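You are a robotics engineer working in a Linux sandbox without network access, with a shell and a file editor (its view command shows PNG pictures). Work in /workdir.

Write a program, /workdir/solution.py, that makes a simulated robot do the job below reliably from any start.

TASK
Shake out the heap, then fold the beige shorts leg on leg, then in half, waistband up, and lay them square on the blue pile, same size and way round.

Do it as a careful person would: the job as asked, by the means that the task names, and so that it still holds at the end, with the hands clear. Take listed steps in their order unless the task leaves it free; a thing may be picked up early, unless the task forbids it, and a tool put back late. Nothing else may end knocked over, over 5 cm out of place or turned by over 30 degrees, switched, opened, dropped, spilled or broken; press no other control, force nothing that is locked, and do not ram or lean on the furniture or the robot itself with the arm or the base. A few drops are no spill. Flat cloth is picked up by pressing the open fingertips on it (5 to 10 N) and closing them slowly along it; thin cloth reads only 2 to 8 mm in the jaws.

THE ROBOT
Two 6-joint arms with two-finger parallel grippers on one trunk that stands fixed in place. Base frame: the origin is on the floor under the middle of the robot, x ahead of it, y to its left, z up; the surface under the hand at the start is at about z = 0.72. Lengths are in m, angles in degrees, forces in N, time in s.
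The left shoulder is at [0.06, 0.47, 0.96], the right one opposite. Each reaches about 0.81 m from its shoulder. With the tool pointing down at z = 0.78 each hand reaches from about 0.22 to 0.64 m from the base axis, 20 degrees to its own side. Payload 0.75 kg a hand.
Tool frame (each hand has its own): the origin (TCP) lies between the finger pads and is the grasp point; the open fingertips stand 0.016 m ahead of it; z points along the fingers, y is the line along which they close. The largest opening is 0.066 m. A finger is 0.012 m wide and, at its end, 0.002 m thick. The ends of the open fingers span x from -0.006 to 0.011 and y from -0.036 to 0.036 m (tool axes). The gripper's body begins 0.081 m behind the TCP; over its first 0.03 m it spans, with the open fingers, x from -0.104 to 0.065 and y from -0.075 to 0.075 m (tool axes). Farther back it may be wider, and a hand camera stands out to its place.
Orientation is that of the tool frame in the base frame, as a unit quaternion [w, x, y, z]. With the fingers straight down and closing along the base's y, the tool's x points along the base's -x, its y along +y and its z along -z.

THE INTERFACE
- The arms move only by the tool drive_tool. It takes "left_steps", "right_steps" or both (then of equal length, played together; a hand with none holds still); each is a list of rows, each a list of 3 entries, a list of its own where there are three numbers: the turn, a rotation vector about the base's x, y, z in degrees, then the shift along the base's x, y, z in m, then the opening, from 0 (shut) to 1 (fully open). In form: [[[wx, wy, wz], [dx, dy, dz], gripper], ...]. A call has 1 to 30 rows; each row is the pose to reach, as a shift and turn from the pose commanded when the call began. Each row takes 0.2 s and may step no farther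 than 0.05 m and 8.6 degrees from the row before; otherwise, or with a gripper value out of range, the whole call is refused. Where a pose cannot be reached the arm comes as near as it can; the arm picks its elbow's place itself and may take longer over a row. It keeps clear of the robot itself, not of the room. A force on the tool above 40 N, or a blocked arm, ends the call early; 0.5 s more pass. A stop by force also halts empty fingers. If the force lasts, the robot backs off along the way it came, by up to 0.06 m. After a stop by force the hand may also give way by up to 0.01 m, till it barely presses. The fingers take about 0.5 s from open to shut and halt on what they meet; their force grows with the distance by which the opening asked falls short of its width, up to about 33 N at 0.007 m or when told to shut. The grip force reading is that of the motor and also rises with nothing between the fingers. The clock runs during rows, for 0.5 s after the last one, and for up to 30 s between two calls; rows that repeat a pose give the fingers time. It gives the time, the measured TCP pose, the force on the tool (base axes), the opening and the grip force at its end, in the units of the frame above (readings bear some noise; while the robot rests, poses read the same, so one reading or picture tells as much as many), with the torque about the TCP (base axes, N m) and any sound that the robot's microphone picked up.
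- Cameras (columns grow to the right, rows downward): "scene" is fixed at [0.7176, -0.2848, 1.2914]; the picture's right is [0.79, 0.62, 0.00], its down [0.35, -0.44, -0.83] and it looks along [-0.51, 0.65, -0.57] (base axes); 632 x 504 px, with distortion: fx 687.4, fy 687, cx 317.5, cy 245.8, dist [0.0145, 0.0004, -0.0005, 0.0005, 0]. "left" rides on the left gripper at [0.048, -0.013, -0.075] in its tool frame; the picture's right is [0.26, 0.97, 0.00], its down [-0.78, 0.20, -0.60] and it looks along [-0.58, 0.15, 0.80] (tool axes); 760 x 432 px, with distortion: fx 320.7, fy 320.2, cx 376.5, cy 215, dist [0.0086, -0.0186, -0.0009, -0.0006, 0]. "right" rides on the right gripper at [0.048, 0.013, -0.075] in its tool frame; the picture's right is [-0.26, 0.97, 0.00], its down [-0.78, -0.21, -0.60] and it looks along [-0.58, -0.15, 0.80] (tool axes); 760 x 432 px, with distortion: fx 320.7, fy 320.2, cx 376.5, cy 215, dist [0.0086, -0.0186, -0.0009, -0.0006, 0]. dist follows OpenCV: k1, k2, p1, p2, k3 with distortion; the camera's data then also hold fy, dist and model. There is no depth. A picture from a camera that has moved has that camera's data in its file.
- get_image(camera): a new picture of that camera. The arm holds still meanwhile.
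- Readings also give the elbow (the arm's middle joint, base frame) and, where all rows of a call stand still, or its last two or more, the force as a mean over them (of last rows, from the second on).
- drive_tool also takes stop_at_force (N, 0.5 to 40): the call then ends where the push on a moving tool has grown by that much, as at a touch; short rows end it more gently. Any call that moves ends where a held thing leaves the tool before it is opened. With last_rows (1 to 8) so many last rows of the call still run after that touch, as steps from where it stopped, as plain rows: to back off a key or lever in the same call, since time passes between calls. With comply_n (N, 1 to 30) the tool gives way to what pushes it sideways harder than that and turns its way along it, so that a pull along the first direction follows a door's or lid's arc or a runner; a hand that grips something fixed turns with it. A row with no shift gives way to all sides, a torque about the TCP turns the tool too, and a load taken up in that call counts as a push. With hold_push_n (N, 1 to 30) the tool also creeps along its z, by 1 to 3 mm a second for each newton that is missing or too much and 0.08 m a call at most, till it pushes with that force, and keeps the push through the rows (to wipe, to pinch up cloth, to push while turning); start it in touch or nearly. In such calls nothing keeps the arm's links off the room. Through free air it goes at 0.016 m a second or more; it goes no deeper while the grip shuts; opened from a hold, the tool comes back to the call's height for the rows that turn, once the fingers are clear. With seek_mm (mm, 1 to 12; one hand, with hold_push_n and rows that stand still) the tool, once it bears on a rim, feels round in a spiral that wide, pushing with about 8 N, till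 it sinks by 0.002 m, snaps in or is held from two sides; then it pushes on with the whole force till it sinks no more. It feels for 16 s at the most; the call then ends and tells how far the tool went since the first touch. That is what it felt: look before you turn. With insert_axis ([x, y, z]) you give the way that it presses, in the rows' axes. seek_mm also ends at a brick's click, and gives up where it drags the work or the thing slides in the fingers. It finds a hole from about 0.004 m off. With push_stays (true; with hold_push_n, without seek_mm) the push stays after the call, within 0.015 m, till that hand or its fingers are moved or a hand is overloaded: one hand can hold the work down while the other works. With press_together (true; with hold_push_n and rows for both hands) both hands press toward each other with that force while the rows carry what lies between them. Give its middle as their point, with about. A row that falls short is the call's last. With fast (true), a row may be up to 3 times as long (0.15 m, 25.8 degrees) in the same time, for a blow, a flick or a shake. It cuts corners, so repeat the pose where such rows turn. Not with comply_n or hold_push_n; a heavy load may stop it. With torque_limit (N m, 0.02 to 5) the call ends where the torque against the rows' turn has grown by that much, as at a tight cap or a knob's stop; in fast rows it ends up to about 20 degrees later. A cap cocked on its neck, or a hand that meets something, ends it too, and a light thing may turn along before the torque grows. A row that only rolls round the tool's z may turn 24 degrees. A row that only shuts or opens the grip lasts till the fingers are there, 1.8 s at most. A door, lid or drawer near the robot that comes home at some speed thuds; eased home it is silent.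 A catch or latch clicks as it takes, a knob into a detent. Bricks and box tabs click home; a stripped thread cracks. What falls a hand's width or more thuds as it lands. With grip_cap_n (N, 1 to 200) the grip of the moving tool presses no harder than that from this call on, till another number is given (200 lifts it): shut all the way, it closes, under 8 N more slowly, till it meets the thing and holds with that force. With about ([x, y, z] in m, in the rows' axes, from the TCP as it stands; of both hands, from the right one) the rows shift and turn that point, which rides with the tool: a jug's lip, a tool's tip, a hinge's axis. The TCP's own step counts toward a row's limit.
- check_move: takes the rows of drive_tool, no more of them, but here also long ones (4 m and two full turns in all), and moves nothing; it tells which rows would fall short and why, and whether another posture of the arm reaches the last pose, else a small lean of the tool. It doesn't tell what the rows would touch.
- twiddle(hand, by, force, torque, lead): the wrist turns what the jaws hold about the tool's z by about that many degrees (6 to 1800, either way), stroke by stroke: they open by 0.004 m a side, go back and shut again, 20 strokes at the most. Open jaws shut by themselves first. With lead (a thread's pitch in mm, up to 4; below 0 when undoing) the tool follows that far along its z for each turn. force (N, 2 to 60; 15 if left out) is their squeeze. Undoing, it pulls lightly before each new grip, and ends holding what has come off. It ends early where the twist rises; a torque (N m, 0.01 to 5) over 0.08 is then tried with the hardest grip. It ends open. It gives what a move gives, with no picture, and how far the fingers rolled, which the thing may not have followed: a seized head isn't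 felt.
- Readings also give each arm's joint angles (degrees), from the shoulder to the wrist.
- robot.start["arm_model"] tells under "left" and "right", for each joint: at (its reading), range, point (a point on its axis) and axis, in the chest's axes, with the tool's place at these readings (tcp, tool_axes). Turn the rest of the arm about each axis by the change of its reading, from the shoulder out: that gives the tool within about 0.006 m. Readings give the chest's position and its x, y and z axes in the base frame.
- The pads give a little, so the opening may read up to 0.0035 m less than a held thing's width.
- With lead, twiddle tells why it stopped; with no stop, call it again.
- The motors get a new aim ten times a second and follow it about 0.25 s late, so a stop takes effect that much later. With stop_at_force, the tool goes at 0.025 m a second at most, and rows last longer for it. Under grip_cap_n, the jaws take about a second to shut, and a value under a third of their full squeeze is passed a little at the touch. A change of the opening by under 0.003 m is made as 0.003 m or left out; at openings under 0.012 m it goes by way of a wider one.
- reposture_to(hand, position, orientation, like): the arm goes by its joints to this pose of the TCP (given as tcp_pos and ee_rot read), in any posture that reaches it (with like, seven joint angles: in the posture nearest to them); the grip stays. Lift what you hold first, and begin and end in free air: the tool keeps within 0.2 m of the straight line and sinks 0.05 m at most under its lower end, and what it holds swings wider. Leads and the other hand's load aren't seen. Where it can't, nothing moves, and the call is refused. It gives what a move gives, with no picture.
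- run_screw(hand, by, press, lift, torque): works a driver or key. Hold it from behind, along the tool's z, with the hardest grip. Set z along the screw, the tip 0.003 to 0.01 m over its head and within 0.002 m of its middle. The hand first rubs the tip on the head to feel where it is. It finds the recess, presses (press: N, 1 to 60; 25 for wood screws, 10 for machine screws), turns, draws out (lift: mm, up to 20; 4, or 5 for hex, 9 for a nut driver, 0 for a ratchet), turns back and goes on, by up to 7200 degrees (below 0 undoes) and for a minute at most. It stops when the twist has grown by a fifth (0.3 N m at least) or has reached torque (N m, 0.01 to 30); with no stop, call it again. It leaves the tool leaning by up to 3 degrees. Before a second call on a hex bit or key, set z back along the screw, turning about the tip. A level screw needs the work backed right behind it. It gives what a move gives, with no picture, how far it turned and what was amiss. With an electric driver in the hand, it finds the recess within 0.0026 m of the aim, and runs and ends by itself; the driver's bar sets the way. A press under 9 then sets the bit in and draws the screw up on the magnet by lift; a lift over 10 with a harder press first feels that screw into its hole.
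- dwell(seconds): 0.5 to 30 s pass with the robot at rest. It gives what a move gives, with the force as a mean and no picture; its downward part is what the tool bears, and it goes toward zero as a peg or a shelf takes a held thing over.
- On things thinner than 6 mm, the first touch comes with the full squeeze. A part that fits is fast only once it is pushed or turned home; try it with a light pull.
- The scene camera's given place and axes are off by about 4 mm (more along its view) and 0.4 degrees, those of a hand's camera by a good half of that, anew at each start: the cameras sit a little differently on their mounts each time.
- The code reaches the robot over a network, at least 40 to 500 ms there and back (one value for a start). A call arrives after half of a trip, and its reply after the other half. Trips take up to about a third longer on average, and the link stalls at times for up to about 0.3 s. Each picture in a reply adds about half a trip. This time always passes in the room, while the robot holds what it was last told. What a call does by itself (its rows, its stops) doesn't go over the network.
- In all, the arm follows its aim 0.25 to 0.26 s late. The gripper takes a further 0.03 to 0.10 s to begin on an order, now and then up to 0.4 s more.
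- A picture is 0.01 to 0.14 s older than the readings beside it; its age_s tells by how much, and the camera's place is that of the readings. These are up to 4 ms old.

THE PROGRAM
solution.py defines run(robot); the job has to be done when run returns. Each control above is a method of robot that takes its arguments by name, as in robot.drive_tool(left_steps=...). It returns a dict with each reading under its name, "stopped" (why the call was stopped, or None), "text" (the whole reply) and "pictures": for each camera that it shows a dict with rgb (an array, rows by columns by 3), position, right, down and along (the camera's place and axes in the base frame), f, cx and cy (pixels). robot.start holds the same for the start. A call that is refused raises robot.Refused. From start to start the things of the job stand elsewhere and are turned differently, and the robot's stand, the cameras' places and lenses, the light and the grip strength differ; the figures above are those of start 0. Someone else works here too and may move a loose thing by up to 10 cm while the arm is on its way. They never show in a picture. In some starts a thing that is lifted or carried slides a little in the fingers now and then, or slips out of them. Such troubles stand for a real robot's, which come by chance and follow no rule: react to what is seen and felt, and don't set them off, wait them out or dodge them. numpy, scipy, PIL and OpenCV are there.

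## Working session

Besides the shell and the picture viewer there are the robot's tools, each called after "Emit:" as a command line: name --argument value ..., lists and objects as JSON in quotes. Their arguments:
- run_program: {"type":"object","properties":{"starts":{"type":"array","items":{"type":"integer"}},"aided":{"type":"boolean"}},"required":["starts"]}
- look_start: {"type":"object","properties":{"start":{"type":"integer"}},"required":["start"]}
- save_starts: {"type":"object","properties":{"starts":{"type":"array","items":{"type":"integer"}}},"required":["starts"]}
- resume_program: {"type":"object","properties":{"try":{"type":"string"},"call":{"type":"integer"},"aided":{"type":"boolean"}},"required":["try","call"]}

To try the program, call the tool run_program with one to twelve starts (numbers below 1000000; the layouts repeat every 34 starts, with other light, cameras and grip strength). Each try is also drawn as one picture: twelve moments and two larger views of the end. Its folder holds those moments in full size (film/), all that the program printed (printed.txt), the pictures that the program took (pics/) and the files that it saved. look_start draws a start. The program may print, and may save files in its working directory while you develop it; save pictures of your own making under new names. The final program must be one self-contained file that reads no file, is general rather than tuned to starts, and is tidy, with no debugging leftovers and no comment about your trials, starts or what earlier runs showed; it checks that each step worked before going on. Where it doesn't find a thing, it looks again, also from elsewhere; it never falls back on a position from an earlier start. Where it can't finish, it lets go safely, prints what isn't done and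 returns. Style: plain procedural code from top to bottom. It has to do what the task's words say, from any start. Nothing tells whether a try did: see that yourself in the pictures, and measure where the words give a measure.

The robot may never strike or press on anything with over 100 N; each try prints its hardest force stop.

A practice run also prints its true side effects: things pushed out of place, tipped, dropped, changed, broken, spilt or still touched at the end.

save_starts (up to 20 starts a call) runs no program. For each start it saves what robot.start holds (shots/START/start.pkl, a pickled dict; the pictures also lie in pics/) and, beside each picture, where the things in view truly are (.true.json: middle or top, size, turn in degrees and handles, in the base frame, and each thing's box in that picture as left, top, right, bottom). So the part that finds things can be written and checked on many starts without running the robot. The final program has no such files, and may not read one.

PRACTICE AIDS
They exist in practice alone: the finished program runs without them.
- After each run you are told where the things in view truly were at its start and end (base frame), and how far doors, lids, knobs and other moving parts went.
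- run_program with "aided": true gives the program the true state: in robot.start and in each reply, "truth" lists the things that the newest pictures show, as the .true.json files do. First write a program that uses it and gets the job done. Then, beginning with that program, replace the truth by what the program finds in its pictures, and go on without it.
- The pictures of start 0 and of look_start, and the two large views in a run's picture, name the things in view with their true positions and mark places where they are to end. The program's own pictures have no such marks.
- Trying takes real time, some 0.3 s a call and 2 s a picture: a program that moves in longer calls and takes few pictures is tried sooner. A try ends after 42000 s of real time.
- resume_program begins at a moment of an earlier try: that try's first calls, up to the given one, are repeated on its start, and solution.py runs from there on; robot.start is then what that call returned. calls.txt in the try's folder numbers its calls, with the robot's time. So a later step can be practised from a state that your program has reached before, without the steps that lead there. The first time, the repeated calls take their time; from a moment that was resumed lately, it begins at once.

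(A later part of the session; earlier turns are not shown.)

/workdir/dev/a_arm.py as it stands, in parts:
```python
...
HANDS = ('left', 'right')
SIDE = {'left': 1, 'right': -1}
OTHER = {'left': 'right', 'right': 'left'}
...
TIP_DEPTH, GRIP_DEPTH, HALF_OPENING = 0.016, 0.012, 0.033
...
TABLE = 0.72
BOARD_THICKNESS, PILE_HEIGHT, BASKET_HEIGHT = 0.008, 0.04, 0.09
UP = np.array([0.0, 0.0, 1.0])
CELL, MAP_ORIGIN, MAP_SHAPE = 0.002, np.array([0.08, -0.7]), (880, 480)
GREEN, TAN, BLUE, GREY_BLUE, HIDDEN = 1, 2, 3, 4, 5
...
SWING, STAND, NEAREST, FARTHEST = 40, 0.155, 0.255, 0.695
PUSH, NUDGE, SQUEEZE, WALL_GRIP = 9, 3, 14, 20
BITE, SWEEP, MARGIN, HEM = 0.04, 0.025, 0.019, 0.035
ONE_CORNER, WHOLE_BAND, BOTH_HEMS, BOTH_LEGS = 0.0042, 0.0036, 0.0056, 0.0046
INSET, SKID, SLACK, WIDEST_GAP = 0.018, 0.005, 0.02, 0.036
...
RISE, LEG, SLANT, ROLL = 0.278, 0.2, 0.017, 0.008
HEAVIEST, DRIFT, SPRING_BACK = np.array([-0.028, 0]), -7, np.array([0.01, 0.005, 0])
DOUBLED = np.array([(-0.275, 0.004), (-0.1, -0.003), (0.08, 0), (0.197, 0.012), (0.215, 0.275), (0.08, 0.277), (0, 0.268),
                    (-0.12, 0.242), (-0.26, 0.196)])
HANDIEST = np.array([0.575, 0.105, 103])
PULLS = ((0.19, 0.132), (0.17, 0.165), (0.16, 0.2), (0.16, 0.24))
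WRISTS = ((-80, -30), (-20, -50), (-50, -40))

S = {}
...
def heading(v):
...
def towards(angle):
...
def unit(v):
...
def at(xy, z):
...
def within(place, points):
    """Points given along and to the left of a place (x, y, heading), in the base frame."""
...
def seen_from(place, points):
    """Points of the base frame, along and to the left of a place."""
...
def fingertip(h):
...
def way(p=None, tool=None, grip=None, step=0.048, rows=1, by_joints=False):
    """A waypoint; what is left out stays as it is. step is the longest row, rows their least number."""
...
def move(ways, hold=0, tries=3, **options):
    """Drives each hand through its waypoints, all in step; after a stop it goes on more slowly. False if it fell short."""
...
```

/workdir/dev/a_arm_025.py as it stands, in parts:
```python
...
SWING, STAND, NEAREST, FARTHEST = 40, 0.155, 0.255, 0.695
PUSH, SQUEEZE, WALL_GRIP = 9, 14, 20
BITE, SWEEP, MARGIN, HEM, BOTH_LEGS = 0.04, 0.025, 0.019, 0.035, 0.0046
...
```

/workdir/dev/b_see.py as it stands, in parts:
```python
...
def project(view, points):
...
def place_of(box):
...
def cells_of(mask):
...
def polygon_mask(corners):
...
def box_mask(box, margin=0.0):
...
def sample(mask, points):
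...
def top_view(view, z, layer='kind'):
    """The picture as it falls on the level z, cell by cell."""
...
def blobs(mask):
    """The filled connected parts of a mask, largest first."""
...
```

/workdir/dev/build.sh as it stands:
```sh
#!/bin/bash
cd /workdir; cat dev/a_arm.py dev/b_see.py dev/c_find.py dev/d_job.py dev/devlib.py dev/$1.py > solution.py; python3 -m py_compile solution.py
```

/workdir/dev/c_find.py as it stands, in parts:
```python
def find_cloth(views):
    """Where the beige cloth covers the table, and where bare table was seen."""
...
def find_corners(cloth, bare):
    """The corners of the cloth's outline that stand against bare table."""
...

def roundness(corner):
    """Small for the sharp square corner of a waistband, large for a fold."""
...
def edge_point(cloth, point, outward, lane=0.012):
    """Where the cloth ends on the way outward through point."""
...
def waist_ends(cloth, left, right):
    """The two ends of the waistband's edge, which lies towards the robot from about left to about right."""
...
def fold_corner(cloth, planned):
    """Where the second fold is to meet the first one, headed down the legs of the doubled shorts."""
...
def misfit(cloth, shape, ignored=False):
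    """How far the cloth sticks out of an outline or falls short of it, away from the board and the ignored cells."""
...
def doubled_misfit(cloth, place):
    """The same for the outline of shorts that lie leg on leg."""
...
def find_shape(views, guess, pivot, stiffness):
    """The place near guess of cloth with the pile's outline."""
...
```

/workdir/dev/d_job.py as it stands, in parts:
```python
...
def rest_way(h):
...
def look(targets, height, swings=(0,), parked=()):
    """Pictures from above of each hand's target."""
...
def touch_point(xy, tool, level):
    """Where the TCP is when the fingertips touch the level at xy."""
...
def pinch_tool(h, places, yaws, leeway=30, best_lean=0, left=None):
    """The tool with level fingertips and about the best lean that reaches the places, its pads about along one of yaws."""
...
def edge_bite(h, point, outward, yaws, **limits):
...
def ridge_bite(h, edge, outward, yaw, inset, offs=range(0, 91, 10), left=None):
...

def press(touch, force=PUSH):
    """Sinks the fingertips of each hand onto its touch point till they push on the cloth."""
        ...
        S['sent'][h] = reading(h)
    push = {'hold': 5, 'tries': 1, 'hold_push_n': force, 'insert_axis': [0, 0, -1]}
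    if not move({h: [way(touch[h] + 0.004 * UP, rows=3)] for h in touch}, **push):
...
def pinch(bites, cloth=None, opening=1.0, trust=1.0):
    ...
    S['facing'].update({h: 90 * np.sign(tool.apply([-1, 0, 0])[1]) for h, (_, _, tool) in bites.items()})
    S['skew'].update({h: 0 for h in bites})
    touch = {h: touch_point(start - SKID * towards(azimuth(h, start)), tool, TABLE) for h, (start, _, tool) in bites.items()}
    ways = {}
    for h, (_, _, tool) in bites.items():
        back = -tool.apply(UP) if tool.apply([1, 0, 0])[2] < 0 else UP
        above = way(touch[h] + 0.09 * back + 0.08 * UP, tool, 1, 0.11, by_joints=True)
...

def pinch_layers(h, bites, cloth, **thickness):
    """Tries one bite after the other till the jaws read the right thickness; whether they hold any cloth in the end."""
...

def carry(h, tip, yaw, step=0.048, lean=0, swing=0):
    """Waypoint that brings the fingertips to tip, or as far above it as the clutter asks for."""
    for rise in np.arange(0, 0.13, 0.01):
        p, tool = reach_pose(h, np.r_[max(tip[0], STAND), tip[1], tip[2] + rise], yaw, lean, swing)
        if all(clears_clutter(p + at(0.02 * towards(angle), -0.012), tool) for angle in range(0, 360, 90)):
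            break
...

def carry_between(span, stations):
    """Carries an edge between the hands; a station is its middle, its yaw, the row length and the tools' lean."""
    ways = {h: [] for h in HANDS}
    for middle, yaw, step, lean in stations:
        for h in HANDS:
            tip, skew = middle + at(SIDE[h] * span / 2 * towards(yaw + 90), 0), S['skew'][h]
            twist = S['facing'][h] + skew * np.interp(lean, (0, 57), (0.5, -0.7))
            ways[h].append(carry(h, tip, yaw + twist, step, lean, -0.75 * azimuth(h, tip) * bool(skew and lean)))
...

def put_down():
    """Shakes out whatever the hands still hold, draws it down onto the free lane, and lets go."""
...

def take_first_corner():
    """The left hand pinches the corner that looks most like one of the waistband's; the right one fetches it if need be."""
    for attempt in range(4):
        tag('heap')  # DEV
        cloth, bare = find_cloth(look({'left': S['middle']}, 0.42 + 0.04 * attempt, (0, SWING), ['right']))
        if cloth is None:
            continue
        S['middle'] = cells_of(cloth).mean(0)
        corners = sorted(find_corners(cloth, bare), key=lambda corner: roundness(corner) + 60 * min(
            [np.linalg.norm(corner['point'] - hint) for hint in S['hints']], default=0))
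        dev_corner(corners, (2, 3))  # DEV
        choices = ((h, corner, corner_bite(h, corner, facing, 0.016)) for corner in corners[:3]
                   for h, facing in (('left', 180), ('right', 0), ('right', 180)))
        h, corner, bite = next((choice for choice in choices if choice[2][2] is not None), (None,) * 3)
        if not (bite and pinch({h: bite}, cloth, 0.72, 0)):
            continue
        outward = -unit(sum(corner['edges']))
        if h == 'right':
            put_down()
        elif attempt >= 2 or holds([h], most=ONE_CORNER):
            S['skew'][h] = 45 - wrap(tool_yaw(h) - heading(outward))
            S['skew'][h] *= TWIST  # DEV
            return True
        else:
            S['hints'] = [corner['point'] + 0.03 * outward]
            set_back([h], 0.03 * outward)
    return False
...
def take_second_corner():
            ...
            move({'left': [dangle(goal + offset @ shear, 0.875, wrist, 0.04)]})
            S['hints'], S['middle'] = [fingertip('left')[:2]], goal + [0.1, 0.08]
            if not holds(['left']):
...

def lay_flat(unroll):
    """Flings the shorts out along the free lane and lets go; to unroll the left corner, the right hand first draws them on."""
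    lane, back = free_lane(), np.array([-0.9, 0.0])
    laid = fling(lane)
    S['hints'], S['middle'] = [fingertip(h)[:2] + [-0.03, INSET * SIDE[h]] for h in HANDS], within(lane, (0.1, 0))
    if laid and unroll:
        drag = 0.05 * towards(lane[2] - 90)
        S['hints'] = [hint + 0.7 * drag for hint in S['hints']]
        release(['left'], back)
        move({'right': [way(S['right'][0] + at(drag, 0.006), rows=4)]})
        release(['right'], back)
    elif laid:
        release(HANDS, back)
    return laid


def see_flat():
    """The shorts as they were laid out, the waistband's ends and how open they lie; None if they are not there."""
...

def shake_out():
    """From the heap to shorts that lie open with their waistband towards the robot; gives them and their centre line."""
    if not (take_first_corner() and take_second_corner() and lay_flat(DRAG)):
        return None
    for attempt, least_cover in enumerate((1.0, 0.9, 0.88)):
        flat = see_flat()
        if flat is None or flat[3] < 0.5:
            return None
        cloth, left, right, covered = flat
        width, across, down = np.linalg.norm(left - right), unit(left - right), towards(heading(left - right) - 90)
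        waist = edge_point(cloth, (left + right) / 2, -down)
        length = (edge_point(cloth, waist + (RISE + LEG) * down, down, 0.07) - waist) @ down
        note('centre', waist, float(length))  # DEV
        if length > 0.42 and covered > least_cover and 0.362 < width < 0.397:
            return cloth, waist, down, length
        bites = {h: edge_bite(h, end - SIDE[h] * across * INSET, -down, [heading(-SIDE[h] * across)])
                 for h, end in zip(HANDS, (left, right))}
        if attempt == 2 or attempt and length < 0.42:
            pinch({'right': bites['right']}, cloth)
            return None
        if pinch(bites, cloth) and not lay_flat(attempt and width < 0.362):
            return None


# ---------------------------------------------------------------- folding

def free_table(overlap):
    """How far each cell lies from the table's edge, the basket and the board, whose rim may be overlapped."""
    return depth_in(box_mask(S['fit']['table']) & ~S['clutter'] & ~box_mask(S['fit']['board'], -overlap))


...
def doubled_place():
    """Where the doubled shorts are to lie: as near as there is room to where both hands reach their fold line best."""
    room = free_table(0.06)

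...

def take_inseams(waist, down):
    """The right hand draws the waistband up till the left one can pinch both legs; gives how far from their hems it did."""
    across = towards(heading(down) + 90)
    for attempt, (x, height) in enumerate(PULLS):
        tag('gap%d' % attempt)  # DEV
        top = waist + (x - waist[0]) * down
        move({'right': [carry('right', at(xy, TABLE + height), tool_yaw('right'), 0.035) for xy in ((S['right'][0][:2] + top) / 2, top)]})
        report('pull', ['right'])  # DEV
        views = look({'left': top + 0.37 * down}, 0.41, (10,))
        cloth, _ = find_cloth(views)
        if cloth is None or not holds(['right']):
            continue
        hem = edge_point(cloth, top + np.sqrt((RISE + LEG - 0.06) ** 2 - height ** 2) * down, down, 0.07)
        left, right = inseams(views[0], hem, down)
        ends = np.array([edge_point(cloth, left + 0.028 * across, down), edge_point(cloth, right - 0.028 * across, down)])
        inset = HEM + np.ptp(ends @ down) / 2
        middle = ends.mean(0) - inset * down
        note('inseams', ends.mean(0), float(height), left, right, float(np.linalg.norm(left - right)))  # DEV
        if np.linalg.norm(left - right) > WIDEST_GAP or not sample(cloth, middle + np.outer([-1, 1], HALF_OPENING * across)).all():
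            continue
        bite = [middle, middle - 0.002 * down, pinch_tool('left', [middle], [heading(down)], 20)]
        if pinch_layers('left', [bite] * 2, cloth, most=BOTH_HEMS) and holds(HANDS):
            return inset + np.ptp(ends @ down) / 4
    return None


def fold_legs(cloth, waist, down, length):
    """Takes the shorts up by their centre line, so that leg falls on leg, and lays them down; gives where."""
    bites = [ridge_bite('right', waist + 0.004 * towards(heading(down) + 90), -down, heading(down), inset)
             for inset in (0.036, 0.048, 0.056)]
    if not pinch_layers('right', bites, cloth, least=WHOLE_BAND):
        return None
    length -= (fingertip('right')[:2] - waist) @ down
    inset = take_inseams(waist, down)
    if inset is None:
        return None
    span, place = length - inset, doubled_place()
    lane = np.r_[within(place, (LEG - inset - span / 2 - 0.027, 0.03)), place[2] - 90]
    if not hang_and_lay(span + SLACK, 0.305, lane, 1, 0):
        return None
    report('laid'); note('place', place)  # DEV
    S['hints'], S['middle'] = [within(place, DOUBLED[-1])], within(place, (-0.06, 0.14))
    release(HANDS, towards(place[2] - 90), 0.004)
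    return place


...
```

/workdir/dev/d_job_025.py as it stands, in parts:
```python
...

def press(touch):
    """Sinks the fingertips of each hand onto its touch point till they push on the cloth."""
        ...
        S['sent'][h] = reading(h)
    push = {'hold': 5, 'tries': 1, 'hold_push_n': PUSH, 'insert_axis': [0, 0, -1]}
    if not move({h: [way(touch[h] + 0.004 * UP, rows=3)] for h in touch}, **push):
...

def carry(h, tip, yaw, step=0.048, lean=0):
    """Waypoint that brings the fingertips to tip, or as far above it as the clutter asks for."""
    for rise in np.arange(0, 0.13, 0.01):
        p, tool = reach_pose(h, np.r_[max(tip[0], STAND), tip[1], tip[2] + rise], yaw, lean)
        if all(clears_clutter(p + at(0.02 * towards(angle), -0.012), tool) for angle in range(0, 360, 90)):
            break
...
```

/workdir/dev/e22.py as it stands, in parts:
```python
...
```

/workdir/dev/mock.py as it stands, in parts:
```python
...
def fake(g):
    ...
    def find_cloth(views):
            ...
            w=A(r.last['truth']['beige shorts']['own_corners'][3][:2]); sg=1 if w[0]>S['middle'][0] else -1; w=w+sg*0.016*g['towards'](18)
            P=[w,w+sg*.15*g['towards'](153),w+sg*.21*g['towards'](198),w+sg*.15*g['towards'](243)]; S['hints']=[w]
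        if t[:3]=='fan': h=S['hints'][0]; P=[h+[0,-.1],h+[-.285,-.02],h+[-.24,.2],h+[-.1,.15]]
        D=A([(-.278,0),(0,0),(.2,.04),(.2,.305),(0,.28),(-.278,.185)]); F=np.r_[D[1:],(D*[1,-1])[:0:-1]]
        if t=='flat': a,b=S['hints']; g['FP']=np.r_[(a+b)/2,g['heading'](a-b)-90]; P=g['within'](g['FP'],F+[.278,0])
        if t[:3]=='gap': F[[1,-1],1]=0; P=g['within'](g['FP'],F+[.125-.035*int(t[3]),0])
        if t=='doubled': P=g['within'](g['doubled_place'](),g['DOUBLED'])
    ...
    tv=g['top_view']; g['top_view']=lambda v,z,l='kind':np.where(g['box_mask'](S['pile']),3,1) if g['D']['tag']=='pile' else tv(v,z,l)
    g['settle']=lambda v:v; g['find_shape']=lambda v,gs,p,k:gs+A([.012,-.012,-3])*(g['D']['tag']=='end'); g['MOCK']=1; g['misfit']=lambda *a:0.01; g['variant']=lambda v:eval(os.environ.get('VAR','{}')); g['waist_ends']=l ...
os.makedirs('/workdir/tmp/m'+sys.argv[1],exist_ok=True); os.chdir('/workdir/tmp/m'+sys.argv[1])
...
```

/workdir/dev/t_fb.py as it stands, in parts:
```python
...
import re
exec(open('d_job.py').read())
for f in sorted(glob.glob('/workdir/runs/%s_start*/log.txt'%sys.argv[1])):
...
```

```bash
cd /workdir/dev; cat > ed27.py <<'EOF'
from edit import *
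a=open('a_arm_026.py').read(); c=open('c_find_026.py').read(); d=open('d_job_026.py').read()
a=rep(a,"PUSH, NUDGE, SQUEEZE, WALL_GRIP = 9, 3, 14, 20","PUSH, SQUEEZE, WALL_GRIP = 9, 14, 20")
a=rep(a,"0.0042, 0.0036, 0.0056, 0.0046","0.0042, 0.0036, 0.003, 0.0046")
a=rep(a,"np.array([0.01, 0.005, 0])","np.array([0.011, 0.009, 1.5])")
a=rep(a,"PULLS = ((0.19, 0.132),","PULLS = ((0.24, 0.128), (0.215, 0.13), (0.19, 0.132),")
a=rep(a,"WRISTS = ((-80, -30), (-20, -50), (-50, -40))","WRISTS = ((-80, -30), (-20, -50))\nNEAT, UNTIDY, PATIENCE = 0.025, 0.034, 380")
a=rep(a,"UP = np.array([0.0, 0.0, 1.0])","UP, BACK = np.array([0.0, 0.0, 1.0]), np.array([-0.9, 0.0])")
c=swap(c,'inseams','''
def find_inseam(view, hem, down):
    """Where the legs meet on the line of the hems: at the sharpest line that runs along them."""
    offsets = np.arange(0.1, -0.1, -CELL / 2)
    line = hem + offsets[:, None] * towards(heading(down) + 90)
    grid = line - np.arange(0.012, 0.09, CELL)[:, None, None] * down
    pixels = np.float32(project(view, np.dstack([grid, np.full(grid.shape[:2], TABLE + 0.012)])))
    strip = np.log(cv2.remap(np.float32(view['rgb'][..., 0]) + 10, pixels, None, cv2.INTER_LINEAR, borderMode=cv2.BORDER_REPLICATE))
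    fine, coarse = (cv2.GaussianBlur(strip, (0, 0), blur, sigmaY=2) for blur in (1.2, 2.4))
    sharp = cv2.GaussianBlur(((fine - coarse) ** 2).mean(0)[None], (0, 0), 12)[0]
    return line[np.argmax(sharp * (1 - (offsets / 0.1) ** 2) ** 2)]
''')
c=rep(c,"def roundness(corner):",'''def find_tip(cloth, point, outward):
    """The bit of the cloth near point that lies farthest outward, as a list of one corner or of none."""
    cells = cells_of(cloth)
    near = cells[np.linalg.norm(cells - point, axis=1) < 0.07]
    if len(near) == 0:
        return []
    tip = near[near @ outward > (near @ outward).max() - CELL].mean(0)
    inward = heading(cells[np.linalg.norm(cells - tip, axis=1) < 0.035].mean(0) - tip)
    return [{'point': tip, 'edges': [towards(inward - 45), towards(inward + 45)], 'blunt': 0.0}]


def roundness(corner):''')
# skew
d=rep(d,"    S['skew'].update({h: 0 for h in bites})\n","")
d=rep(d,"back = -tool.apply(UP) if tool.apply([1, 0, 0])[2] < 0 else UP","back = -tool.apply(UP) if cloth is not None and tool.apply([1, 0, 0])[2] < 0 else UP")
d=rep(d,"def press(touch, force=PUSH):","def press(touch):"); d=rep(d,"'hold_push_n': force","'hold_push_n': PUSH")
d=rep(d,"def carry(h, tip, yaw, step=0.048, lean=0, swing=0):","def carry(h, tip, yaw, step=0.048, lean=0):"); d=rep(d,"yaw, lean, swing)\n","yaw, lean)\n")
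d=swap(d,'carry_between','''
def carry_between(span, stations):
    """Carries an edge between the hands; a station is its middle, its yaw, the row length and the tools' lean."""
    move({h: [carry(h, middle + at(SIDE[h] * span / 2 * towards(yaw + 90), 0), yaw + S['facing'][h], step, lean)
              for middle, yaw, step, lean in stations] for h in HANDS})
    return holds(HANDS)
''')
d=swap(d,'pinch_layers','''
def pinch_layers(bites, cloth, thickness):
    """Pinches, and again farther in with a hand whose jaws read too thin; whether they read thick enough in the end."""
    if not pinch(bites, cloth):
        return False
    for depth in (0.011, 0.022, 0.022):
        thin = {h: [start + depth * unit(end - start), end + depth * unit(end - start), tool]
                for h, (start, end, tool) in bites.items() if not holds([h], thickness)}
        if thin:
            set_back([h for h in thin if holds([h])])
            pinch(thin)
    return holds(bites, thickness)
''')
d=swap(d,'put_down','''
def put_down(by_corner=False):
    """Shakes out whatever the hands still hold, draws it down onto the free lane, and lets go."""
    lane, held = free_lane(), [h for h in HANDS if holds([h])]
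    track = [at(within(lane, (s, 0)), z) for s, z in ((0.12, 1.33), (0.29, 1.15), (0.25, 0.92), (0.12, 0.79), (0.05, TABLE + 0.02))]
    if len(held) == 2:
        carry_between(np.linalg.norm(fingertip('left') - fingertip('right')), [(at(track[0], 1.0), 0, 0.06, 33)])
        release(['left'])
    for h in held[-1:]:
        move({OTHER[h]: [rest_way(OTHER[h])]})
        move({h: [carry(h, track[0], tool_yaw(h), 0.08)]})
        shake([h], 2)
        move({h: [carry(h, p, tool_yaw(h), 0.06) for p in track[1:]]})
        S['tip'], S['middle'] = (fingertip(h)[:2], BACK) if by_corner else None, within(lane, (0.14, 0))
        release([h], BACK)
''')
d=swap(d,'take_first_corner','''
def take_first_corner():
    """The left hand pinches the corner that looks most like one of the waistband's; the right one fetches it if need be."""
    for attempt in range(4):
        tag('heap')  # DEV
        cloth, bare = find_cloth(look({'left': S['middle']}, 0.42 + 0.04 * attempt, (0, SWING), ['right']))
        if cloth is None:
            continue
        S['middle'] = cells_of(cloth).mean(0)
        corners = (find_tip(cloth, *S['tip']) if S['tip'] else []) + sorted(find_corners(cloth, bare), key=roundness)
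        dev_corner(corners, (2, 3))  # DEV
        choices = ((h, corner, corner_bite(h, corner, facing, 0.016)) for corner in corners[:3]
                   for h, facing in (('left', 180), ('right', 0), ('right', 180)))
        h, corner, bite = next((choice for choice in choices if choice[2][2] is not None), (None,) * 3)
        if not (bite and pinch({h: bite}, cloth, 0.72, 0)):
            continue
        if h == 'right':
            put_down(by_corner=True)
        elif attempt >= 2 or holds([h], most=ONE_CORNER):
            return True
        else:
            outward = -unit(sum(corner['edges']))
            S['tip'] = corner['point'] + 0.03 * outward, outward
            set_back([h], 0.03 * outward)
    return False
''')
d=rep(d,"S['hints'], S['middle'] = [fingertip('left')[:2]], goal + [0.1, 0.08]","S['tip'], S['middle'] = None, goal + [0.1, 0.08]")
d=swap(d,'lay_flat','''
def lay_flat(unroll):
    """Flings the shorts out and lets go; the right hand may first draw them on to unroll. Gives the waistband's ends."""
    lane = free_lane()
    S['middle'] = within(lane, (0.1, 0))
    if not fling(lane):
        return None
    ends = np.array([fingertip(h)[:2] + [-0.03, INSET * SIDE[h]] for h in HANDS])
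    if not unroll:
        release(HANDS, BACK)
        return ends
    drag = 0.05 * towards(lane[2] - 90)
    release(['left'], BACK)
    move({'right': [way(S['right'][0] + at(drag, 0.006), rows=4)]})
    release(['right'], BACK)
    return ends + 0.7 * drag
''')
d=swap(d,'see_flat','''
def coverage(bare, left, right):
    """The share of the table that is covered, of what open shorts would cover behind a waistband with these ends."""
    shape = [(0.0, 0.18), (0.2, 0.24), (0.4, 0.24), (0.4, -0.24), (0.2, -0.24), (0.0, -0.18)]
    return 1 - bare[polygon_mask(within(np.r_[(left + right) / 2, heading(left - right) - 90], shape))].mean()
''')
d=swap(d,'shake_out','''
def shake_out():
    """From the heap to shorts that lie open with their waistband towards the robot; gives them and their centre line."""
    if not (take_first_corner() and take_second_corner()):
        return None
    ends = lay_flat(True)
    for attempt, (least_cover, least_width) in enumerate(((1.0, 1.0), (0.94, 0.368), (0.92, 0.365), (0.88, 0.36))):
        if ends is None:
            break
        tag('flat')  # DEV
        cloth, bare = find_cloth(look({h: S['middle'] + [0.01, 0.16 * SIDE[h]] for h in HANDS}, 0.58))
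        if cloth is None:
            break
        left, right = ends = waist_ends(cloth, *ends)
        width, across, down = np.linalg.norm(left - right), unit(left - right), towards(heading(left - right) - 90)
        waist, covered = edge_point(cloth, (left + right) / 2, -down), coverage(bare, left, right)
        length = (edge_point(cloth, waist + (RISE + LEG) * down, down, 0.07) - waist) @ down
        note('flat', left, right, float(width), float(covered)); truth('flat'); note('centre', waist, float(length))  # DEV
        S['tip'] = left, unit(across - down)
        if length > 0.42 and covered > least_cover and least_width < width < 0.395:
            return cloth, waist, down, length
        bites = {h: edge_bite(h, end - SIDE[h] * across * INSET, -down, [heading(-SIDE[h] * across)]) for h, end in zip(HANDS, ends)}
        if attempt == 3 or covered < 0.5 or attempt and (length < 0.42 or covered < 0.8 or width > 0.4):
            pinch({'right': bites['right']}, cloth)
            break
        if pinch(bites, cloth):
            ends = lay_flat(attempt and width < 0.362)
    put_down(by_corner=True)
    return None
''')
d=rep(d,"room = free_table(0.06)","room = free_table(0.04)")
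d=swap(d,'take_inseams','''
def take_inseams(waist, down):
    """The right hand draws the waistband up till the left one can pinch both legs; gives how far from their hems it did."""
    across = towards(heading(down) + 90)
    for x, height in PULLS:
        tag('gap%d' % PULLS.index((x, height)))  # DEV
        top = waist + (x - waist[0]) * down
        hem = top + np.sqrt((RISE + LEG - 0.06) ** 2 - height ** 2) * down
        if x > PULLS[-1][0] and pinch_tool('left', [hem - 0.01 * down - 0.015 * across], [heading(down)], 20) is None:
            continue
        move({'right': [carry('right', at(xy, TABLE + height), tool_yaw('right'), 0.035) for xy in ((S['right'][0][:2] + top) / 2, top)]})
        report('pull', ['right'])  # DEV
        if not holds(['right']):
            break
        views = look({'left': hem - 0.027 * down}, 0.41, (10,))
        cloth, bare = find_cloth(views)
        if cloth is None:
            continue
        seam = find_inseam(views[0], edge_point(cloth, hem, down, 0.07), down)
        ends = np.array([edge_point(cloth, seam + side * across, down) for side in (0.04, -0.04)])
        inset = HEM + np.ptp(ends @ down) / 2
        line = ends.mean(0) - inset * down + np.outer(np.arange(-0.04, 0.041, CELL), across)
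        gap = line[sample(bare, line)]
        middle = (gap if len(gap) else line).mean(0)
        note('inseams', ends.mean(0), float(height), seam, middle, len(gap) * CELL, 'hem', seen_from(np.r_[hem, heading(down)], middle))  # DEV
        if len(gap) * CELL > WIDEST_GAP:
            continue
        if pinch({'left': [middle, middle - 0.002 * down, pinch_tool('left', [middle], [heading(down)], 20)]}):
            if holds(['left'], BOTH_HEMS):
                return inset + np.ptp(ends @ down) / 4
            set_back(['left'])
    return None
''')
d=swap(d,'fold_legs','''
def fold_legs(cloth, waist, down, length):
    """Takes the shorts up by their centre line, so that leg falls on leg, and lays them down; gives where."""
    bite = ridge_bite('right', waist + 0.004 * towards(heading(down) + 90), -down, heading(down), 0.042)
    if not pinch_layers({'right': bite}, cloth, WHOLE_BAND):
        return None
    length -= (fingertip('right')[:2] - waist) @ down
    inset = take_inseams(waist, down)
    if inset is None:
        return None
    span, place = length - inset, doubled_place()
    lane = np.r_[within(place, (LEG - inset - span / 2 - 0.007, 0.044)), place[2] - 90]
    if not hang_and_lay(span + SLACK, 0.305, lane, 1, 0):
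        return None
    report('laid'); note('place', place)  # DEV
    S['tip'], S['middle'] = (within(place, DOUBLED[-1]), towards(place[2] + 135)), within(place, (-0.06, 0.14))
    release(HANDS, towards(place[2] - 90), 0.004)
    return place
''')
open('a_arm.py','w').write(a); open('c_find.py','w').write(c); open('d_job.py','w').write(d)
EOF
ls *_026.py; diff a_arm.py a_arm_026.py; diff c_find.py c_find_026.py; diff d_job.py d_job_026.py; python3 ed27.py; cat t_fl.py | head -40; grep -h "bites" ../runs/026*/log.txt 2>/dev/null | head; ls .. 
```

```text
a_arm_026.py
b_see_026.py
c_find_026.py
d_job_026.py
import re,glob,sys,numpy as np
for f in sorted(glob.glob('/workdir/runs/%s_start*/log.txt'%sys.argv[1])):
    t=open(f).read()
    if '] doubled' not in t: continue
    t=t[t.index('] doubled'):]; m=re.search(r'TRUTH folded (\[\[.*?\]\])',t)
    if not m: continue
    c=np.array(eval(m[1])); t=t[:m.start()]; tr=np.array(eval(re.search(r'true (.*)',t)[1]))
    b=re.search(r'bites (.*)',t); b=eval(b[1]) if b else []
    print(f.split('/')[-2][1:].replace('_start',':'),'hemY',(tr[:2,1]*1000).astype(int),'place',re.search(r'doubled (\[.*?\])',t)[1],[x[1] for x in b],' '.join(a[0]+b for a,b in re.findall(r'\] lift (\w+).* w ([\d.]+)',t)),'-> hems apart',int(1000*np.linalg.norm((c[0]-c[1])[:2])),'waist',int(1000*np.linalg.norm((c[2]-c[3])[:2])))
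[3002|176.6] bites [([0.573, 0.048], (-17, 28)), ([0.362, 0.029], (15, 32))]
[3296|192.2] bites [([0.573, 0.048], (-17, 28)), ([0.375, 0.032], (15, 40))]
[3713|209.9] bites [([0.564, 0.057], (-28, 24)), ([0.361, 0.076], (4, 36))]
[4030|225.7] bites [([0.564, 0.057], (-28, 24)), ([0.375, 0.077], (14, 40))]
[4430|239.3] bites [([0.564, 0.057], (-28, 24)), ([0.389, 0.078], (24, 44))]
[4286|225.9] bites [([0.566, 0.04], (-24, 28)), ([0.363, 0.045], (18, 36))]
[4532|240.1] bites [([0.566, 0.04], (-24, 28)), ([0.377, 0.047], (18, 44))]
[2980|175.0] bites [([0.572, 0.06], (-13, 24)), ([0.342, 0.082], (43, 40))]
[3207|189.7] bites [([0.572, 0.06], (-13, 24)), ([0.354, 0.083], (83, 44))]
[3652|204.6] bites [([0.563, 0.06], (-29, 20)), ([0.364, 0.083], (13, 36))]
__pycache__
dev
mont.py
pics
runs
shots
solution.py
start0
tmp
```

```bash
cd /workdir/dev; python3 - <<'EOF'
s=open('ed27.py').read()
tail="open('a_arm.py','w').write(a)"
more = r"""
d=swap(d,'pinch_layers','''
def pinch_layers(bites, cloth, thickness):
    \"\"\"Pinches, and again farther in with a hand whose jaws read too thin; whether they read thick enough in the end.\"\"\"
    for depth in (0.0, 0.011, 0.022, 0.022):
        thin = {h: [start + depth * unit(end - start), end + depth * unit(end - start), tool]
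                for h, (start, end, tool) in bites.items() if not holds([h], thickness)}
        if not thin:
            break
        if holds(thin):
            set_back(thin)
        pinch(thin, cloth if len(thin) == len(bites) else None)
    return holds(bites, thickness)
''')
d=swap(d,'fold_bites','''
def fold_bites(ends, place):
    \"\"\"The bites at both ends of the fold line; the left hand turns aside so that the right one has its pads along it.\"\"\"
    across, yaw = towards(place[2] + 90), place[2] - 90
    inners = [ridge_bite('left', ends[0], -across, yaw, MARGIN, [off]) for off in range(0, 57, 8)]
    for offs in ((0, 10), (20,), (30,), range(40, 91, 10)):
        for inner in (bite for bite in inners if bite[2] is not None):
            left = touch_point(inner[0] + 0.012 * across, inner[2], TABLE), inner[2]
            outer = ridge_bite('right', ends[1], across, yaw, 0.046, offs, left)
            if outer[2] is not None:
                dev_bites(inner, outer)  # DEV
                return {'left': inner, 'right': outer}
    return None
''')
d=swap(d,'take_fold_line','''
def take_fold_line(planned):
    \"\"\"The hands pinch all layers at both ends of the line that halves the doubled shorts, if these lie neatly.\"\"\"
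    for attempt in range(2):
        tag('doubled')  # DEV
        cloth, _ = find_cloth(look(dict(zip(HANDS, within(planned, [(0.09, 0.19), (-0.26, 0.15)]))), 0.55 + 0.04 * attempt))
        if cloth is None:
            continue
        place = fold_corner(cloth & ~S['clutter'], planned)
        ends = [edge_point(cloth, within(place, end), towards(place[2] + side))
                for end, side in (((-SLANT, 0), -90), ((SLANT, 0.27), 90))]
        note('doubled', place, seen_from(place, ends), 'true', seen_from(place, np.array(dev_corners())[:, :2]))  # DEV
        note('misfit', float(doubled_misfit(cloth, place)))  # DEV
        bites = fold_bites(ends, place)
        if bites is None or doubled_misfit(cloth, place) > UNTIDY and has_time():
            return False
        if pinch_layers(bites, cloth, BOTH_LEGS) or holds(HANDS):
            return True
        for h in HANDS:
            if holds([h]):
                set_back([h])
    return False
''')
d=rep(d,"S['hints'], S['middle'] = [within(place, (RISE, -0.18))], within(place, (0.13, -0.14))","S['tip'], S['middle'] = (within(place, (RISE, -0.18)), towards(place[2] - 20)), within(place, (0.13, -0.14))")
d=swap(d,'see_folded','''
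def see_folded(corner):
    \"\"\"Where the folded shorts lie, whose corner the left hand holds, and how far their outline is off the pile's.\"\"\"
    tag('folded')  # DEV
    hand = np.r_[fingertip('left')[:2], corner[2]]
    guess = np.r_[within(hand, S['pile'][2:4] * [0.5, -0.5] - [0.03, -0.04]), corner[2]]
    behind_hand = box_mask(np.r_[within(hand, (0, 0.1)), 0.28, 0.4, corner[2]])
    for height in (0.56, 0.62):
        views = look({'right': S['middle'] + [0.02, 0.03]}, height)
        cloth, place = find_cloth(views)[0], find_shape(views, guess, hand[:2], 1)
        if cloth is not None:
            note('folded', place, 'grip', seen_from(place, hand[:2]), float(misfit(cloth, within(place, S['shape']), behind_hand))); truth('folded')  # DEV
            return place, misfit(cloth, within(place, S['shape']), behind_hand)
    return None, np.inf
''')
d=swap(d,'nudge','')
d=swap(d,'stack','''
def stack(place):
    \"\"\"Brings the folded shorts square onto the pile; gives None when they lie there, else what is amiss.\"\"\"
    for attempt in range(3):
        if attempt:
            corner = within(place, S['pile'][2:4] * [-0.5, 0.5] - [0, 0.04])
            pinch({'left': edge_bite('left', corner, -towards(place[2]), [place[2] + 90, place[2] - 90])})
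        if holds(['left']):
            place = tow(place)
        tag('end')  # DEV
        views = look({'left': place[:2]}, 0.56, (SWING, 0), ['right'])
        place = find_shape(views, place, place[:2], 0.3)
        miss = np.abs(seen_from(place_of(S['pile']), within(place, S['shape'])) - S['shape']).max()
        note('stacked', place - place_of(S['pile']), float(miss), TR.get('folded blue shorts', {}).get('centre')); truth('end'); snap('scene', 'final')  # DEV
        if miss < NEAT:
            blue = np.all([top_view(view, TABLE + PILE_HEIGHT / 2) == BLUE for view in views], axis=0)
            return 'the blue pile has shifted' if blobs(blue & box_mask(S['pile'], 0.12) & ~box_mask(S['pile'], 0.02)) else None
    return 'the folded shorts lie %.1f cm off the pile' % (100 * miss)
''')
d=swap(d,'fold_and_stack','''
def fold_and_stack():
    \"\"\"Gives None when the shorts lie folded on the pile, else what is left undone.\"\"\"
    while has_time():
        flat = shake_out()
        doubled = fold_legs(*flat) if flat else None
        corner = fold_half(doubled) if doubled is not None and see_pile() else None
        if corner is None:
            put_down()
            continue
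        place, astray = see_folded(corner)
        if astray < UNTIDY:
            return stack(place)
        if place is not None and not has_time():
            return stack(place) or 'the shorts lie on the pile, but they are not folded neatly'
        release(['left'])
    return 'the shorts could not be folded neatly, and they are not on the pile'
''')
d=rep(d,"hints=[], facing={}, skew={},","tip=None, facing={},")
d=rep(d,"def press(touch):",'''def has_time():
    \"\"\"Whether it is early enough to shake the shorts out once more.\"\"\"
    return S['reply']['time_s'] < PATIENCE


def press(touch):''')
""".replace('\\"','"')
s=s.replace(tail,more+tail); open('ed27.py','w').write(s)
EOF
python3 ed27.py; grep -n "hints\|skew\|NUDGE\|DRAG\|FORCE\|TWIST" *_arm.py c_find.py d_job.py; sed 's/    return dict(TWIST.*/    return {}/' e22.py > e23.py; grep -n "def pinch(" -A8 d_job_023.py | head -20; grep -n "def stack" -A22 d_job_023.py
```

```text
160:def pinch(bites, cloth, level=TABLE, opening=1.0):
161-    """Presses the open fingertips down and closes them; a bite is where they land, where they meet, and the tool."""
162-    if any(tool is None for _, _, tool in bites.values()):
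163-        note('no tool', {h: b[0].round(3) for h, b in bites.items()})  # DEV
164-        return False
165-    S['facing'].update({h: 90 * np.sign(tool.apply([-1, 0, 0])[1]) for h, (_, _, tool) in bites.items()})
166-    touch = {h: touch_point(start - SKID * towards(azimuth(h, start)), tool, level) for h, (start, _, tool) in bites.items()}
167-    ways = {}
168-    for h, (_, _, tool) in bites.items():
623:def stack(place):
624-    """Brings the folded shorts onto the pile and squares them up; gives how far their edges are off."""
625-    side = 165
626-    for attempt in range(4):
627-        if holds(['left']):
628-            place = tow(place, side, (14, 20, 20) if sample(box_mask(S['pile']), place) else (8, 7, 8, 10, 14, 20))
629-        tag('end')  # DEV
630-        place = find_shape(look({'left': place[:2]}, 0.56, (SWING, 0), ['right']), place, place[:2], 0.3)
631-        miss = np.abs(seen_from(S['goal'], within(place, S['shape'])) - S['shape']).max()
632-        note('stacked', place - S['goal'], float(miss)); truth('end'); snap('scene', 'final')  # DEV
633-        if attempt == 1 or S['reply']['time_s'] > 215: break  # DEV
634-        if miss < 0.013 + 0.002 * attempt or attempt == 3:
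635-            break
636-        cloth = polygon_mask(within(place, S['shape']))
637-        bite, side = min(((tow_bite(cloth, place, *grip), grip[1]) for grip in TOW_GRIPS),
638-                         key=lambda choice: tow_path(choice[0][1], place)[1] + (choice[0][2] is None))
639-        pinch({'left': bite}, cloth, TABLE + (PILE_HEIGHT + 0.008) * sample(box_mask(S['pile']), bite[1]))
640-    return miss
641-
642-
643-# ---------------------------------------------------------------- the job
644-
645-def do_job():
```

```bash
cd /workdir; for r in 022 023 024 025 026; do for f in runs/${r}_start*/log.txt; do if grep -q "] stacked" $f; then echo $(basename $(dirname $f)) $(grep "] stacked" $f | sed 's/.*stacked \(\[[^]]*\] [0-9.]*\).*/\1 |/'); fi; done; done; cd dev; grep -n "def tow_bite" -A10 d_job_023.py; grep -n TOW_GRIPS a_arm_023.py
```

```text
022_start0 [-0.01, -0.029, -2.193] 0.031 | [-0.017, -0.025, -3.189] 0.031 |
022_start1 [-0.009, -0.011, -2.157] 0.016 | [-0.013, -0.011, 0.843] 0.015 |
022_start10 [-0.016, -0.021, -0.836] 0.023 | [-0.024, -0.017, -0.196] 0.025 |
022_start14 [-0.054, -0.022, -27.188] 0.13 |
022_start27 [-0.016, -0.021, -2.788] 0.028 | [-0.022, -0.015, -2.151] 0.028 |
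022_start8 [-0.005, -0.014, 4.114] 0.024 | [-0.01, -0.011, 3.596] 0.02 |
023_start39 [-0.01, -0.008, -1.236] 0.015 |
023_start43 [-0.015, -0.014, -3.289] 0.026 |
023_start45 [-0.014, -0.005, -1.944] 0.019 |
023_start47 [-0.012, -0.009, -2.891] 0.02 | [-0.01, -0.011, -2.891] 0.018 |
023_start51 [-0.015, -0.009, -1.572] 0.017 |
023_start67 [-0.009, -0.008, -1.284] 0.014 | [-0.013, -0.008, -1.284] 0.018 |
025_start115 [-0.028, -0.008, -2.353] 0.034 | [-0.022, -0.008, -0.291] 0.023 |
025_start119 [-0.01, -0.007, -0.608] 0.01 |
025_start34 [-0.001, -0.013, -0.625] 0.014 | [0.001, -0.013, -0.625] 0.015 |
025_start35 [-0.01, -0.012, -0.438] 0.014 |
025_start38 [-0.003, -0.011, 0.567] 0.012 |
025_start50 [-0.0, -0.014, -1.929] 0.019 | [-0.007, -0.012, 1.26] 0.013 |
026_start153 [-0.006, -0.002, -2.73] 0.013 | [-0.008, -0.002, -2.73] 0.015 | [-0.008, -0.002, -2.73] 0.015 |
026_start88 [-0.005, -0.006, -3.294] 0.014 | [-0.007, -0.008, -3.294] 0.016 | [-0.007, -0.006, -2.294] 0.014 |
026_start90 [-0.003, -0.007, -0.959] 0.008 | [0.003, -0.003, 0.041] 0.003 |
593:def tow_bite(cloth, place, corner, side):
594-    """A pinch over one side of the folded shorts, next to one of their corners; both are named by their heading."""
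595-    tip, outward = tip_of(cloth, place[2] + corner), towards(place[2] + side)
596-    along = unit(place[:2] - tip - outward * ((place[:2] - tip) @ outward))
597-    return edge_bite('left', edge_point(cloth, tip + 0.032 * along, outward), outward,
598-                     [place[2] + side - 90, place[2] + side + 90])
599-
600-
601-def tow(place, side, stages):
602-    """Draws the folded shorts onto the pile by what the left hand holds, steering by the right hand's camera."""
603-    slope, grip = depth_in(box_mask(S['pile'])), seen_from(place, fingertip('left')[:2])
36:TOW_GRIPS = ((112, 180), (-125, 180), (-55, -90))
```

```bash
cd /workdir/dev; python3 - <<'EOF'
s=open('ed27.py').read()
tail="open('a_arm.py','w').write(a)"
more = r'''
d=swap(d,'touch_point',"""
def touch_point(xy, tool):
    \"\"\"Where the TCP is when the fingertips touch the table, or the pile, at xy.\"\"\"
    axes, level = tool.as_matrix(), TABLE + PILE_HEIGHT * (np.abs(seen_from(place_of(S['pile']), xy)) < S['pile'][2:4] / 2).all()
    tip = TIP_DEPTH * axes[:, 2]
    return at(xy - tip[:2], level - tip[2] - min(0.011 * axes[2, 0], -0.006 * axes[2, 0]))
""")
d=rep(d,"touch_point(xy, tool, TABLE)","touch_point(xy, tool)"); d=rep(d,"start)), tool, TABLE)","start)), tool)"); d=rep(d,"inner[2], TABLE)","inner[2])")
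'''
s=s.replace(tail,more+tail); open('ed27.py','w').write(s)
EOF
python3 ed27.py; grep -n "touch_point" d_job.py; sed -i "s/S\['hints'\]=\[w\]/S['tip']=None/; s/h=S\['hints'\]\[0\]/h=g['fingertip']('left')[:2]/; s/a,b=S\['hints'\]/a,b=g['ENDS']/; s/g\['inseams'\]=lambda v,p,d:(p,p)/g['find_inseam']=lambda v,p,d:p; lf=g['lay_flat']; g['lay_flat']=lambda u:g.update(ENDS=lf(u)) or g['ENDS']/; s/F+\[.125-.035\*int(t\[3\]),0\]/F+[.175-.03*int(t[3]),0]/" mock.py; cd ..; dev/build.sh e23; (python3 dev/mock.py 0 1 3 5 6 8 > tmp/m0.txt 2>&1 &  python3 dev/mock.py 10 12 14 17 21 27 > tmp/m1.txt 2>&1; wait); cat tmp/m0.txt tmp/m1.txt | cut -c1-200 | head -70
```

```text
81:def touch_point(xy, tool):
114:               for p in (touch_point(xy, tool) for xy in places)):
171:    touch = {h: touch_point(start - SKID * towards(azimuth(h, start)), tool) for h, (start, _, tool) in bites.items()}
598:            left = touch_point(inner[0] + 0.012 * across, inner[2]), inner[2]
[9|150.2] place [0.57, 0.12, 103.0]
[10|182.5] place [0.475, 0.355, -35.0]
[6|147.8] place [0.57, 0.12, 103.0]
[7|180.1] place [0.445, 0.325, -30.0]
[5|152.2] place [0.58, 0.08, 103.0]
[6|184.7] place [0.445, 0.25, -15.0]
[6|151.4] place [0.58, 0.04, 103.0]
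[7|182.7] place [0.385, 0.19, -15.0]
[4|148.4] place [0.56, 0.1, 100.0]
[5|180.9] place [0.505, 0.415, -45.0]
[4|150.4] place [0.58, 0.1, 103.0]
[6|182.7] place [0.445, 0.325, -30.0]
   compute 7.4 survey
0 t 115.8 flat gap (0.104, 'fing', 'motor') row 7 / 14 end 0.236 [array([0.32, 0.13, 1.22]), array([0.33, 0.02, 1.04])]
Not done: the folded shorts lie 2.9 cm off the pile.
0 time 286 basket
   compute 4.2 survey
Not done: the folded shorts lie 3.3 cm off the pile.
1 time 283 basket
   compute 3.5 survey
3 t 132.5 gap2 gap (0.109, 'motor', 'motor') row 2 / 12 end 0.146 [array([ 0.51, -0.02,  1.01]), array([ 0.19, -0.01,  0.87])]
Not done: the folded shorts lie 2.8 cm off the pile.
3 time 288 basket
   compute 4.1 survey
5 t 162.4 doubled gap (0.102, 'y-', 'fing') row 10 / 16 end 0.175 [array([0.5 , 0.04, 0.9 ]), array([ 0.4 , -0.04,  1.01])]
Not done: the folded shorts lie 4.0 cm off the pile.
5 time 282 basket
   compute 2.5 survey
6 t 131.8 hover gap (0.101, 'f3', 'motor') row 1 / 2 end 0.101 [array([0.61, 0.08, 0.76]), array([0.24, 0.07, 0.85])]
6 t 132.9 hover gap (0.099, 'f3', 'motor') row 1 / 8 end 0.099 [array([0.61, 0.08, 0.75]), array([0.24, 0.07, 0.85])]
6 t 135.2 hover gap (0.098, 'f3', 'motor') row 4 / 7 end 0.098 [array([0.6 , 0.08, 0.74]), array([0.24, 0.07, 0.85])]
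6 t 137.3 hover gap (0.098, 'f3', 'motor') row 0 / 5 end 0.104 [array([0.6 , 0.08, 0.75]), array([0.24, 0.07, 0.85])]
Not done: the folded shorts lie 3.0 cm off the pile.
6 time 283 basket
   compute 3.2 survey
Not done: the folded shorts lie 3.4 cm off the pile.
8 time 285 basket
[8|148.6] place [0.58, 0.1, 103.0]
[9|181.1] place [0.43, 0.28, -20.0]
[5|149.4] place [0.58, 0.07, 103.0]
[7|181.9] place [0.4, 0.22, -15.0]
[5|147.8] place [0.57, 0.11, 103.0]
[6|180.3] place [0.46, 0.325, -30.0]
[5|150.0] place [0.57, 0.06, 106.0]
[7|182.7] place [0.385, 0.19, -10.0]
[4|149.2] place [0.56, 0.1, 100.0]
[6|181.5] place [0.46, 0.4, -35.0]
[5|148.2] place [0.57, 0.11, 103.0]
[7|180.7] place [0.43, 0.325, -25.0]
   compute 6.7 survey
10 t 128.9 gap1 gap (0.107, 'motor', 'motor') row 2 / 12 end 0.12 [array([ 0.54, -0.01,  1.02]), array([0.22, 0.02, 0.86])]
Not done: the folded shorts lie 3.2 cm off the pile.
10 time 286 basket
   compute 3.9 survey
12 t 129.7 gap1 gap (0.111, 'motor', 'motor') row 2 / 12 end 0.133 [array([ 0.54, -0.01,  1.03]), array([0.22, 0.02, 0.86])]
12 t 169.5 hover gap (0.113, 'wr', 'motor') row 4 / 7 end 0.113 [array([0.53, 0.04, 0.74]), array([0.35, 0.03, 0.74])]
12 t 171.6 hover gap (0.113, 'f4', 'motor') row 4 / 5 end 0.113 [array([0.53, 0.04, 0.79]), array([0.35, 0.03, 0.79])]
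12 t 173.3 hover gap (0.112, 'wr', 'motor') row 0 / 10 end 0.201 [array([0.54, 0.04, 0.83]), array([0.36, 0.02, 0.83])]
Not done: the folded shorts lie 3.7 cm off the pile.
12 time 284 basket
   compute 3.4 survey
Not done: the folded shorts lie 3.0 cm off the pile.
14 time 284 basket
   compute 3.5 survey
Not done: the folded shorts lie 3.6 cm off the pile.
17 time 284 basket
   compute 2.7 survey
21 t 132.6 hover gap (0.112, 'f3', 'motor') row 1 / 2 end 0.112 [array([0.61, 0.08, 0.77]), array([0.25, 0.06, 0.85])]
21 t 133.7 hover gap (0.109, 'f3', 'motor') row 1 / 8 end 0.109 [array([0.61, 0.08, 0.75]), array([0.25, 0.06, 0.85])]
21 t 136.0 hover gap (0.107, 'f3', 'motor') row 2 / 7 end 0.107 [array([0.61, 0.08, 0.74]), array([0.25, 0.06, 0.85])]
```

```bash
cd /workdir; cat dev/t_arm.py; grep -h "STOPPED.*other arm" runs/02*/log.txt | cut -c1-220 | head; ls dev | tr '\n' ' '
```

```text
from t_base import *
exec(open('/workdir/dev/d_job.py').read())
def skel(h,p,tool):
    q,w=inverse(h,p,tool); el=SHOULDER[h]+UPPER_ARM*Rot.from_euler('ZY',[q[0],q[1]+ELBOW_OFFSET],degrees=True).apply(UP)
    return np.r_[np.linspace(el,w+SHOULDER[h],6),p+tool.apply([[0,0,-.14],[0,.05,-.09],[0,-.05,-.09],[-.085,0,-.11],[.04,0,-.09],[0,0,-.03]])]
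names='el f1 f2 f3 f4 wr h y+ y- motor cam fing'.split()
def gap(a,b):
    d=np.linalg.norm(skel('left',*a)[:,None]-skel('right',*b),axis=2); i,j=np.unravel_index(d.argmin(),d.shape); return round(d.min(),3),names[i],names[j]
if __name__=='__main__':
  for s in (17,5,3,12,27,10):
    for e in runlog(22,s):
        if e['h']!='scene' and e['t']>40:
            S['reply']=e['reply']; g=gap(reading('left'),reading('right'))
            if g[0]<.13: print(s,int(e['t']),e['tag'],g,reading('left')[0],reading('right')[0])
  def hov(h,xy,yaw,lean):
    t=orient(yaw,lean,yaw); p=touch_point(np.array(xy),t,TABLE); back=-t.apply(UP) if t.apply([1,0,0])[2]<0 else UP; return [(p+.09*back+.08*UP,t),(p+.09*back,t),(p,t)]
  for n,a,b in(('21/12',((.517,0),-12,28),((.287,.048),-12,0)),('22/3',((.56,.057),-4,28),((.325,.032),6,8)),('22/27 ok',((.571,.139),5,12),((.34,.119),25,28))):
    print(n,[gap(x,y) for x,y in zip(hov('left',*a),hov('right',*b))])
[2368|143.6] STOPPED None row 7 (row 7: the arm would meet the other arm; short by 0.014 m and 10.0 degrees) [12, 14]
[2371|144.4] STOPPED None row 1 (row 1: the arm would meet the other arm; short by 0.029 m and 12.0 degrees) row 1 (row 1: the arm would meet the other arm; short by 0.037 m and 17.0 degrees) [7]
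[2383|149.0] STOPPED stopped in row 8 (left hand): the force on the tool passed its limit at 41 N (the readings are from after the stop) (hand on the other arm); the commanded pose is now the measured one row 7 (row 7: t
[2387|150.1] STOPPED None row 2 (row 2: the arm would meet the other arm; short by 0.008 m and 3.0 degrees) row 2 (row 2: the arm would meet the other arm; short by 0.032 m and 15.0 degrees) [8]
[2400|154.9] STOPPED stopped in row 9 (left hand): the force on the tool passed its limit at 46 N (the readings are from after the stop) (hand on the other arm); the commanded pose is now the measured one row 8 (row 8: t
[2406|157.1] STOPPED stopped in row 7 (left hand): the arm was blocked (hand on the other arm); the commanded pose is now the measured one  [7]
[2468|161.3] STOPPED stopped in row 5 (right hand): the force on the tool passed its limit at 40 N (the readings are from after the stop) (hand on the other arm); the commanded pose is now the measured one  [3]
[2053|147.5] STOPPED None row 2 (row 2: the arm would meet the other arm; short by 0.012 m and 12.0 degrees) [10, 12]
[2069|148.3] STOPPED None row 1 (row 1: the arm would meet the other arm; short by 0.027 m and 21.0 degrees) [9]
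[2083|149.2] STOPPED None row 1 (row 1: the arm would meet the other arm; short by 0.021 m and 0.0 degrees) [2]
a_arm.py a_arm_018.py a_arm_019.py a_arm_020.py a_arm_021.py a_arm_022.py a_arm_023.py a_arm_025.py a_arm_026.py a_arm_old.py b_see.py b_see_025.py b_see_026.py brief.py build.sh c_find.py c_find_019.py c_find_020.py c_find_021.py c_find_022.py c_find_023.py c_find_025.py c_find_026.py cal.py chain.py d_job.py d_job_012.py d_job_014.py d_job_017.py d_job_018.py d_job_019.py d_job_020.py d_job_021.py d_job_022.py d_job_023.py d_job_024.py d_job_025.py d_job_026.py devlib.py e1.py e10.py e11.py e12.py e13.py e14.py e15.py e16.py e17.py e18.py e19.py e2.py e20.py e21.py e22.py e23.py e3.py e4.py e5.py e6.py e7.py e8.py e9.py ed27.py edit.py fitk.py ids.py lay.py lg.sh lib0.py lib1.py lib2.py mock.py mock_v.py show.py t_arm.py t_b.py t_b2.py t_b3.py t_base.py t_bask.py t_blue.py t_cal.py t_corner.py t_dbl.py t_dbl2.py t_dbl3.py t_fan.py t_fb.py t_fit.py t_fl.py t_gap.py t_half.py t_heap.py t_heapc.py t_hem.py t_hov.py t_hov2.py t_legs.py t_len.py t_mis.py t_moved.py t_n.py t_pair.py t_place.py t_prior.py t_sc.py t_seam.py t_seam2.py t_seam3.py t_shape.py t_size.py t_skid.py t_sym.py t_top.py t_tow.py t_w.py t_watch.py t_wb.py t_x.py t_y.py t_y2.py t_z.py u.py widths.py 
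```

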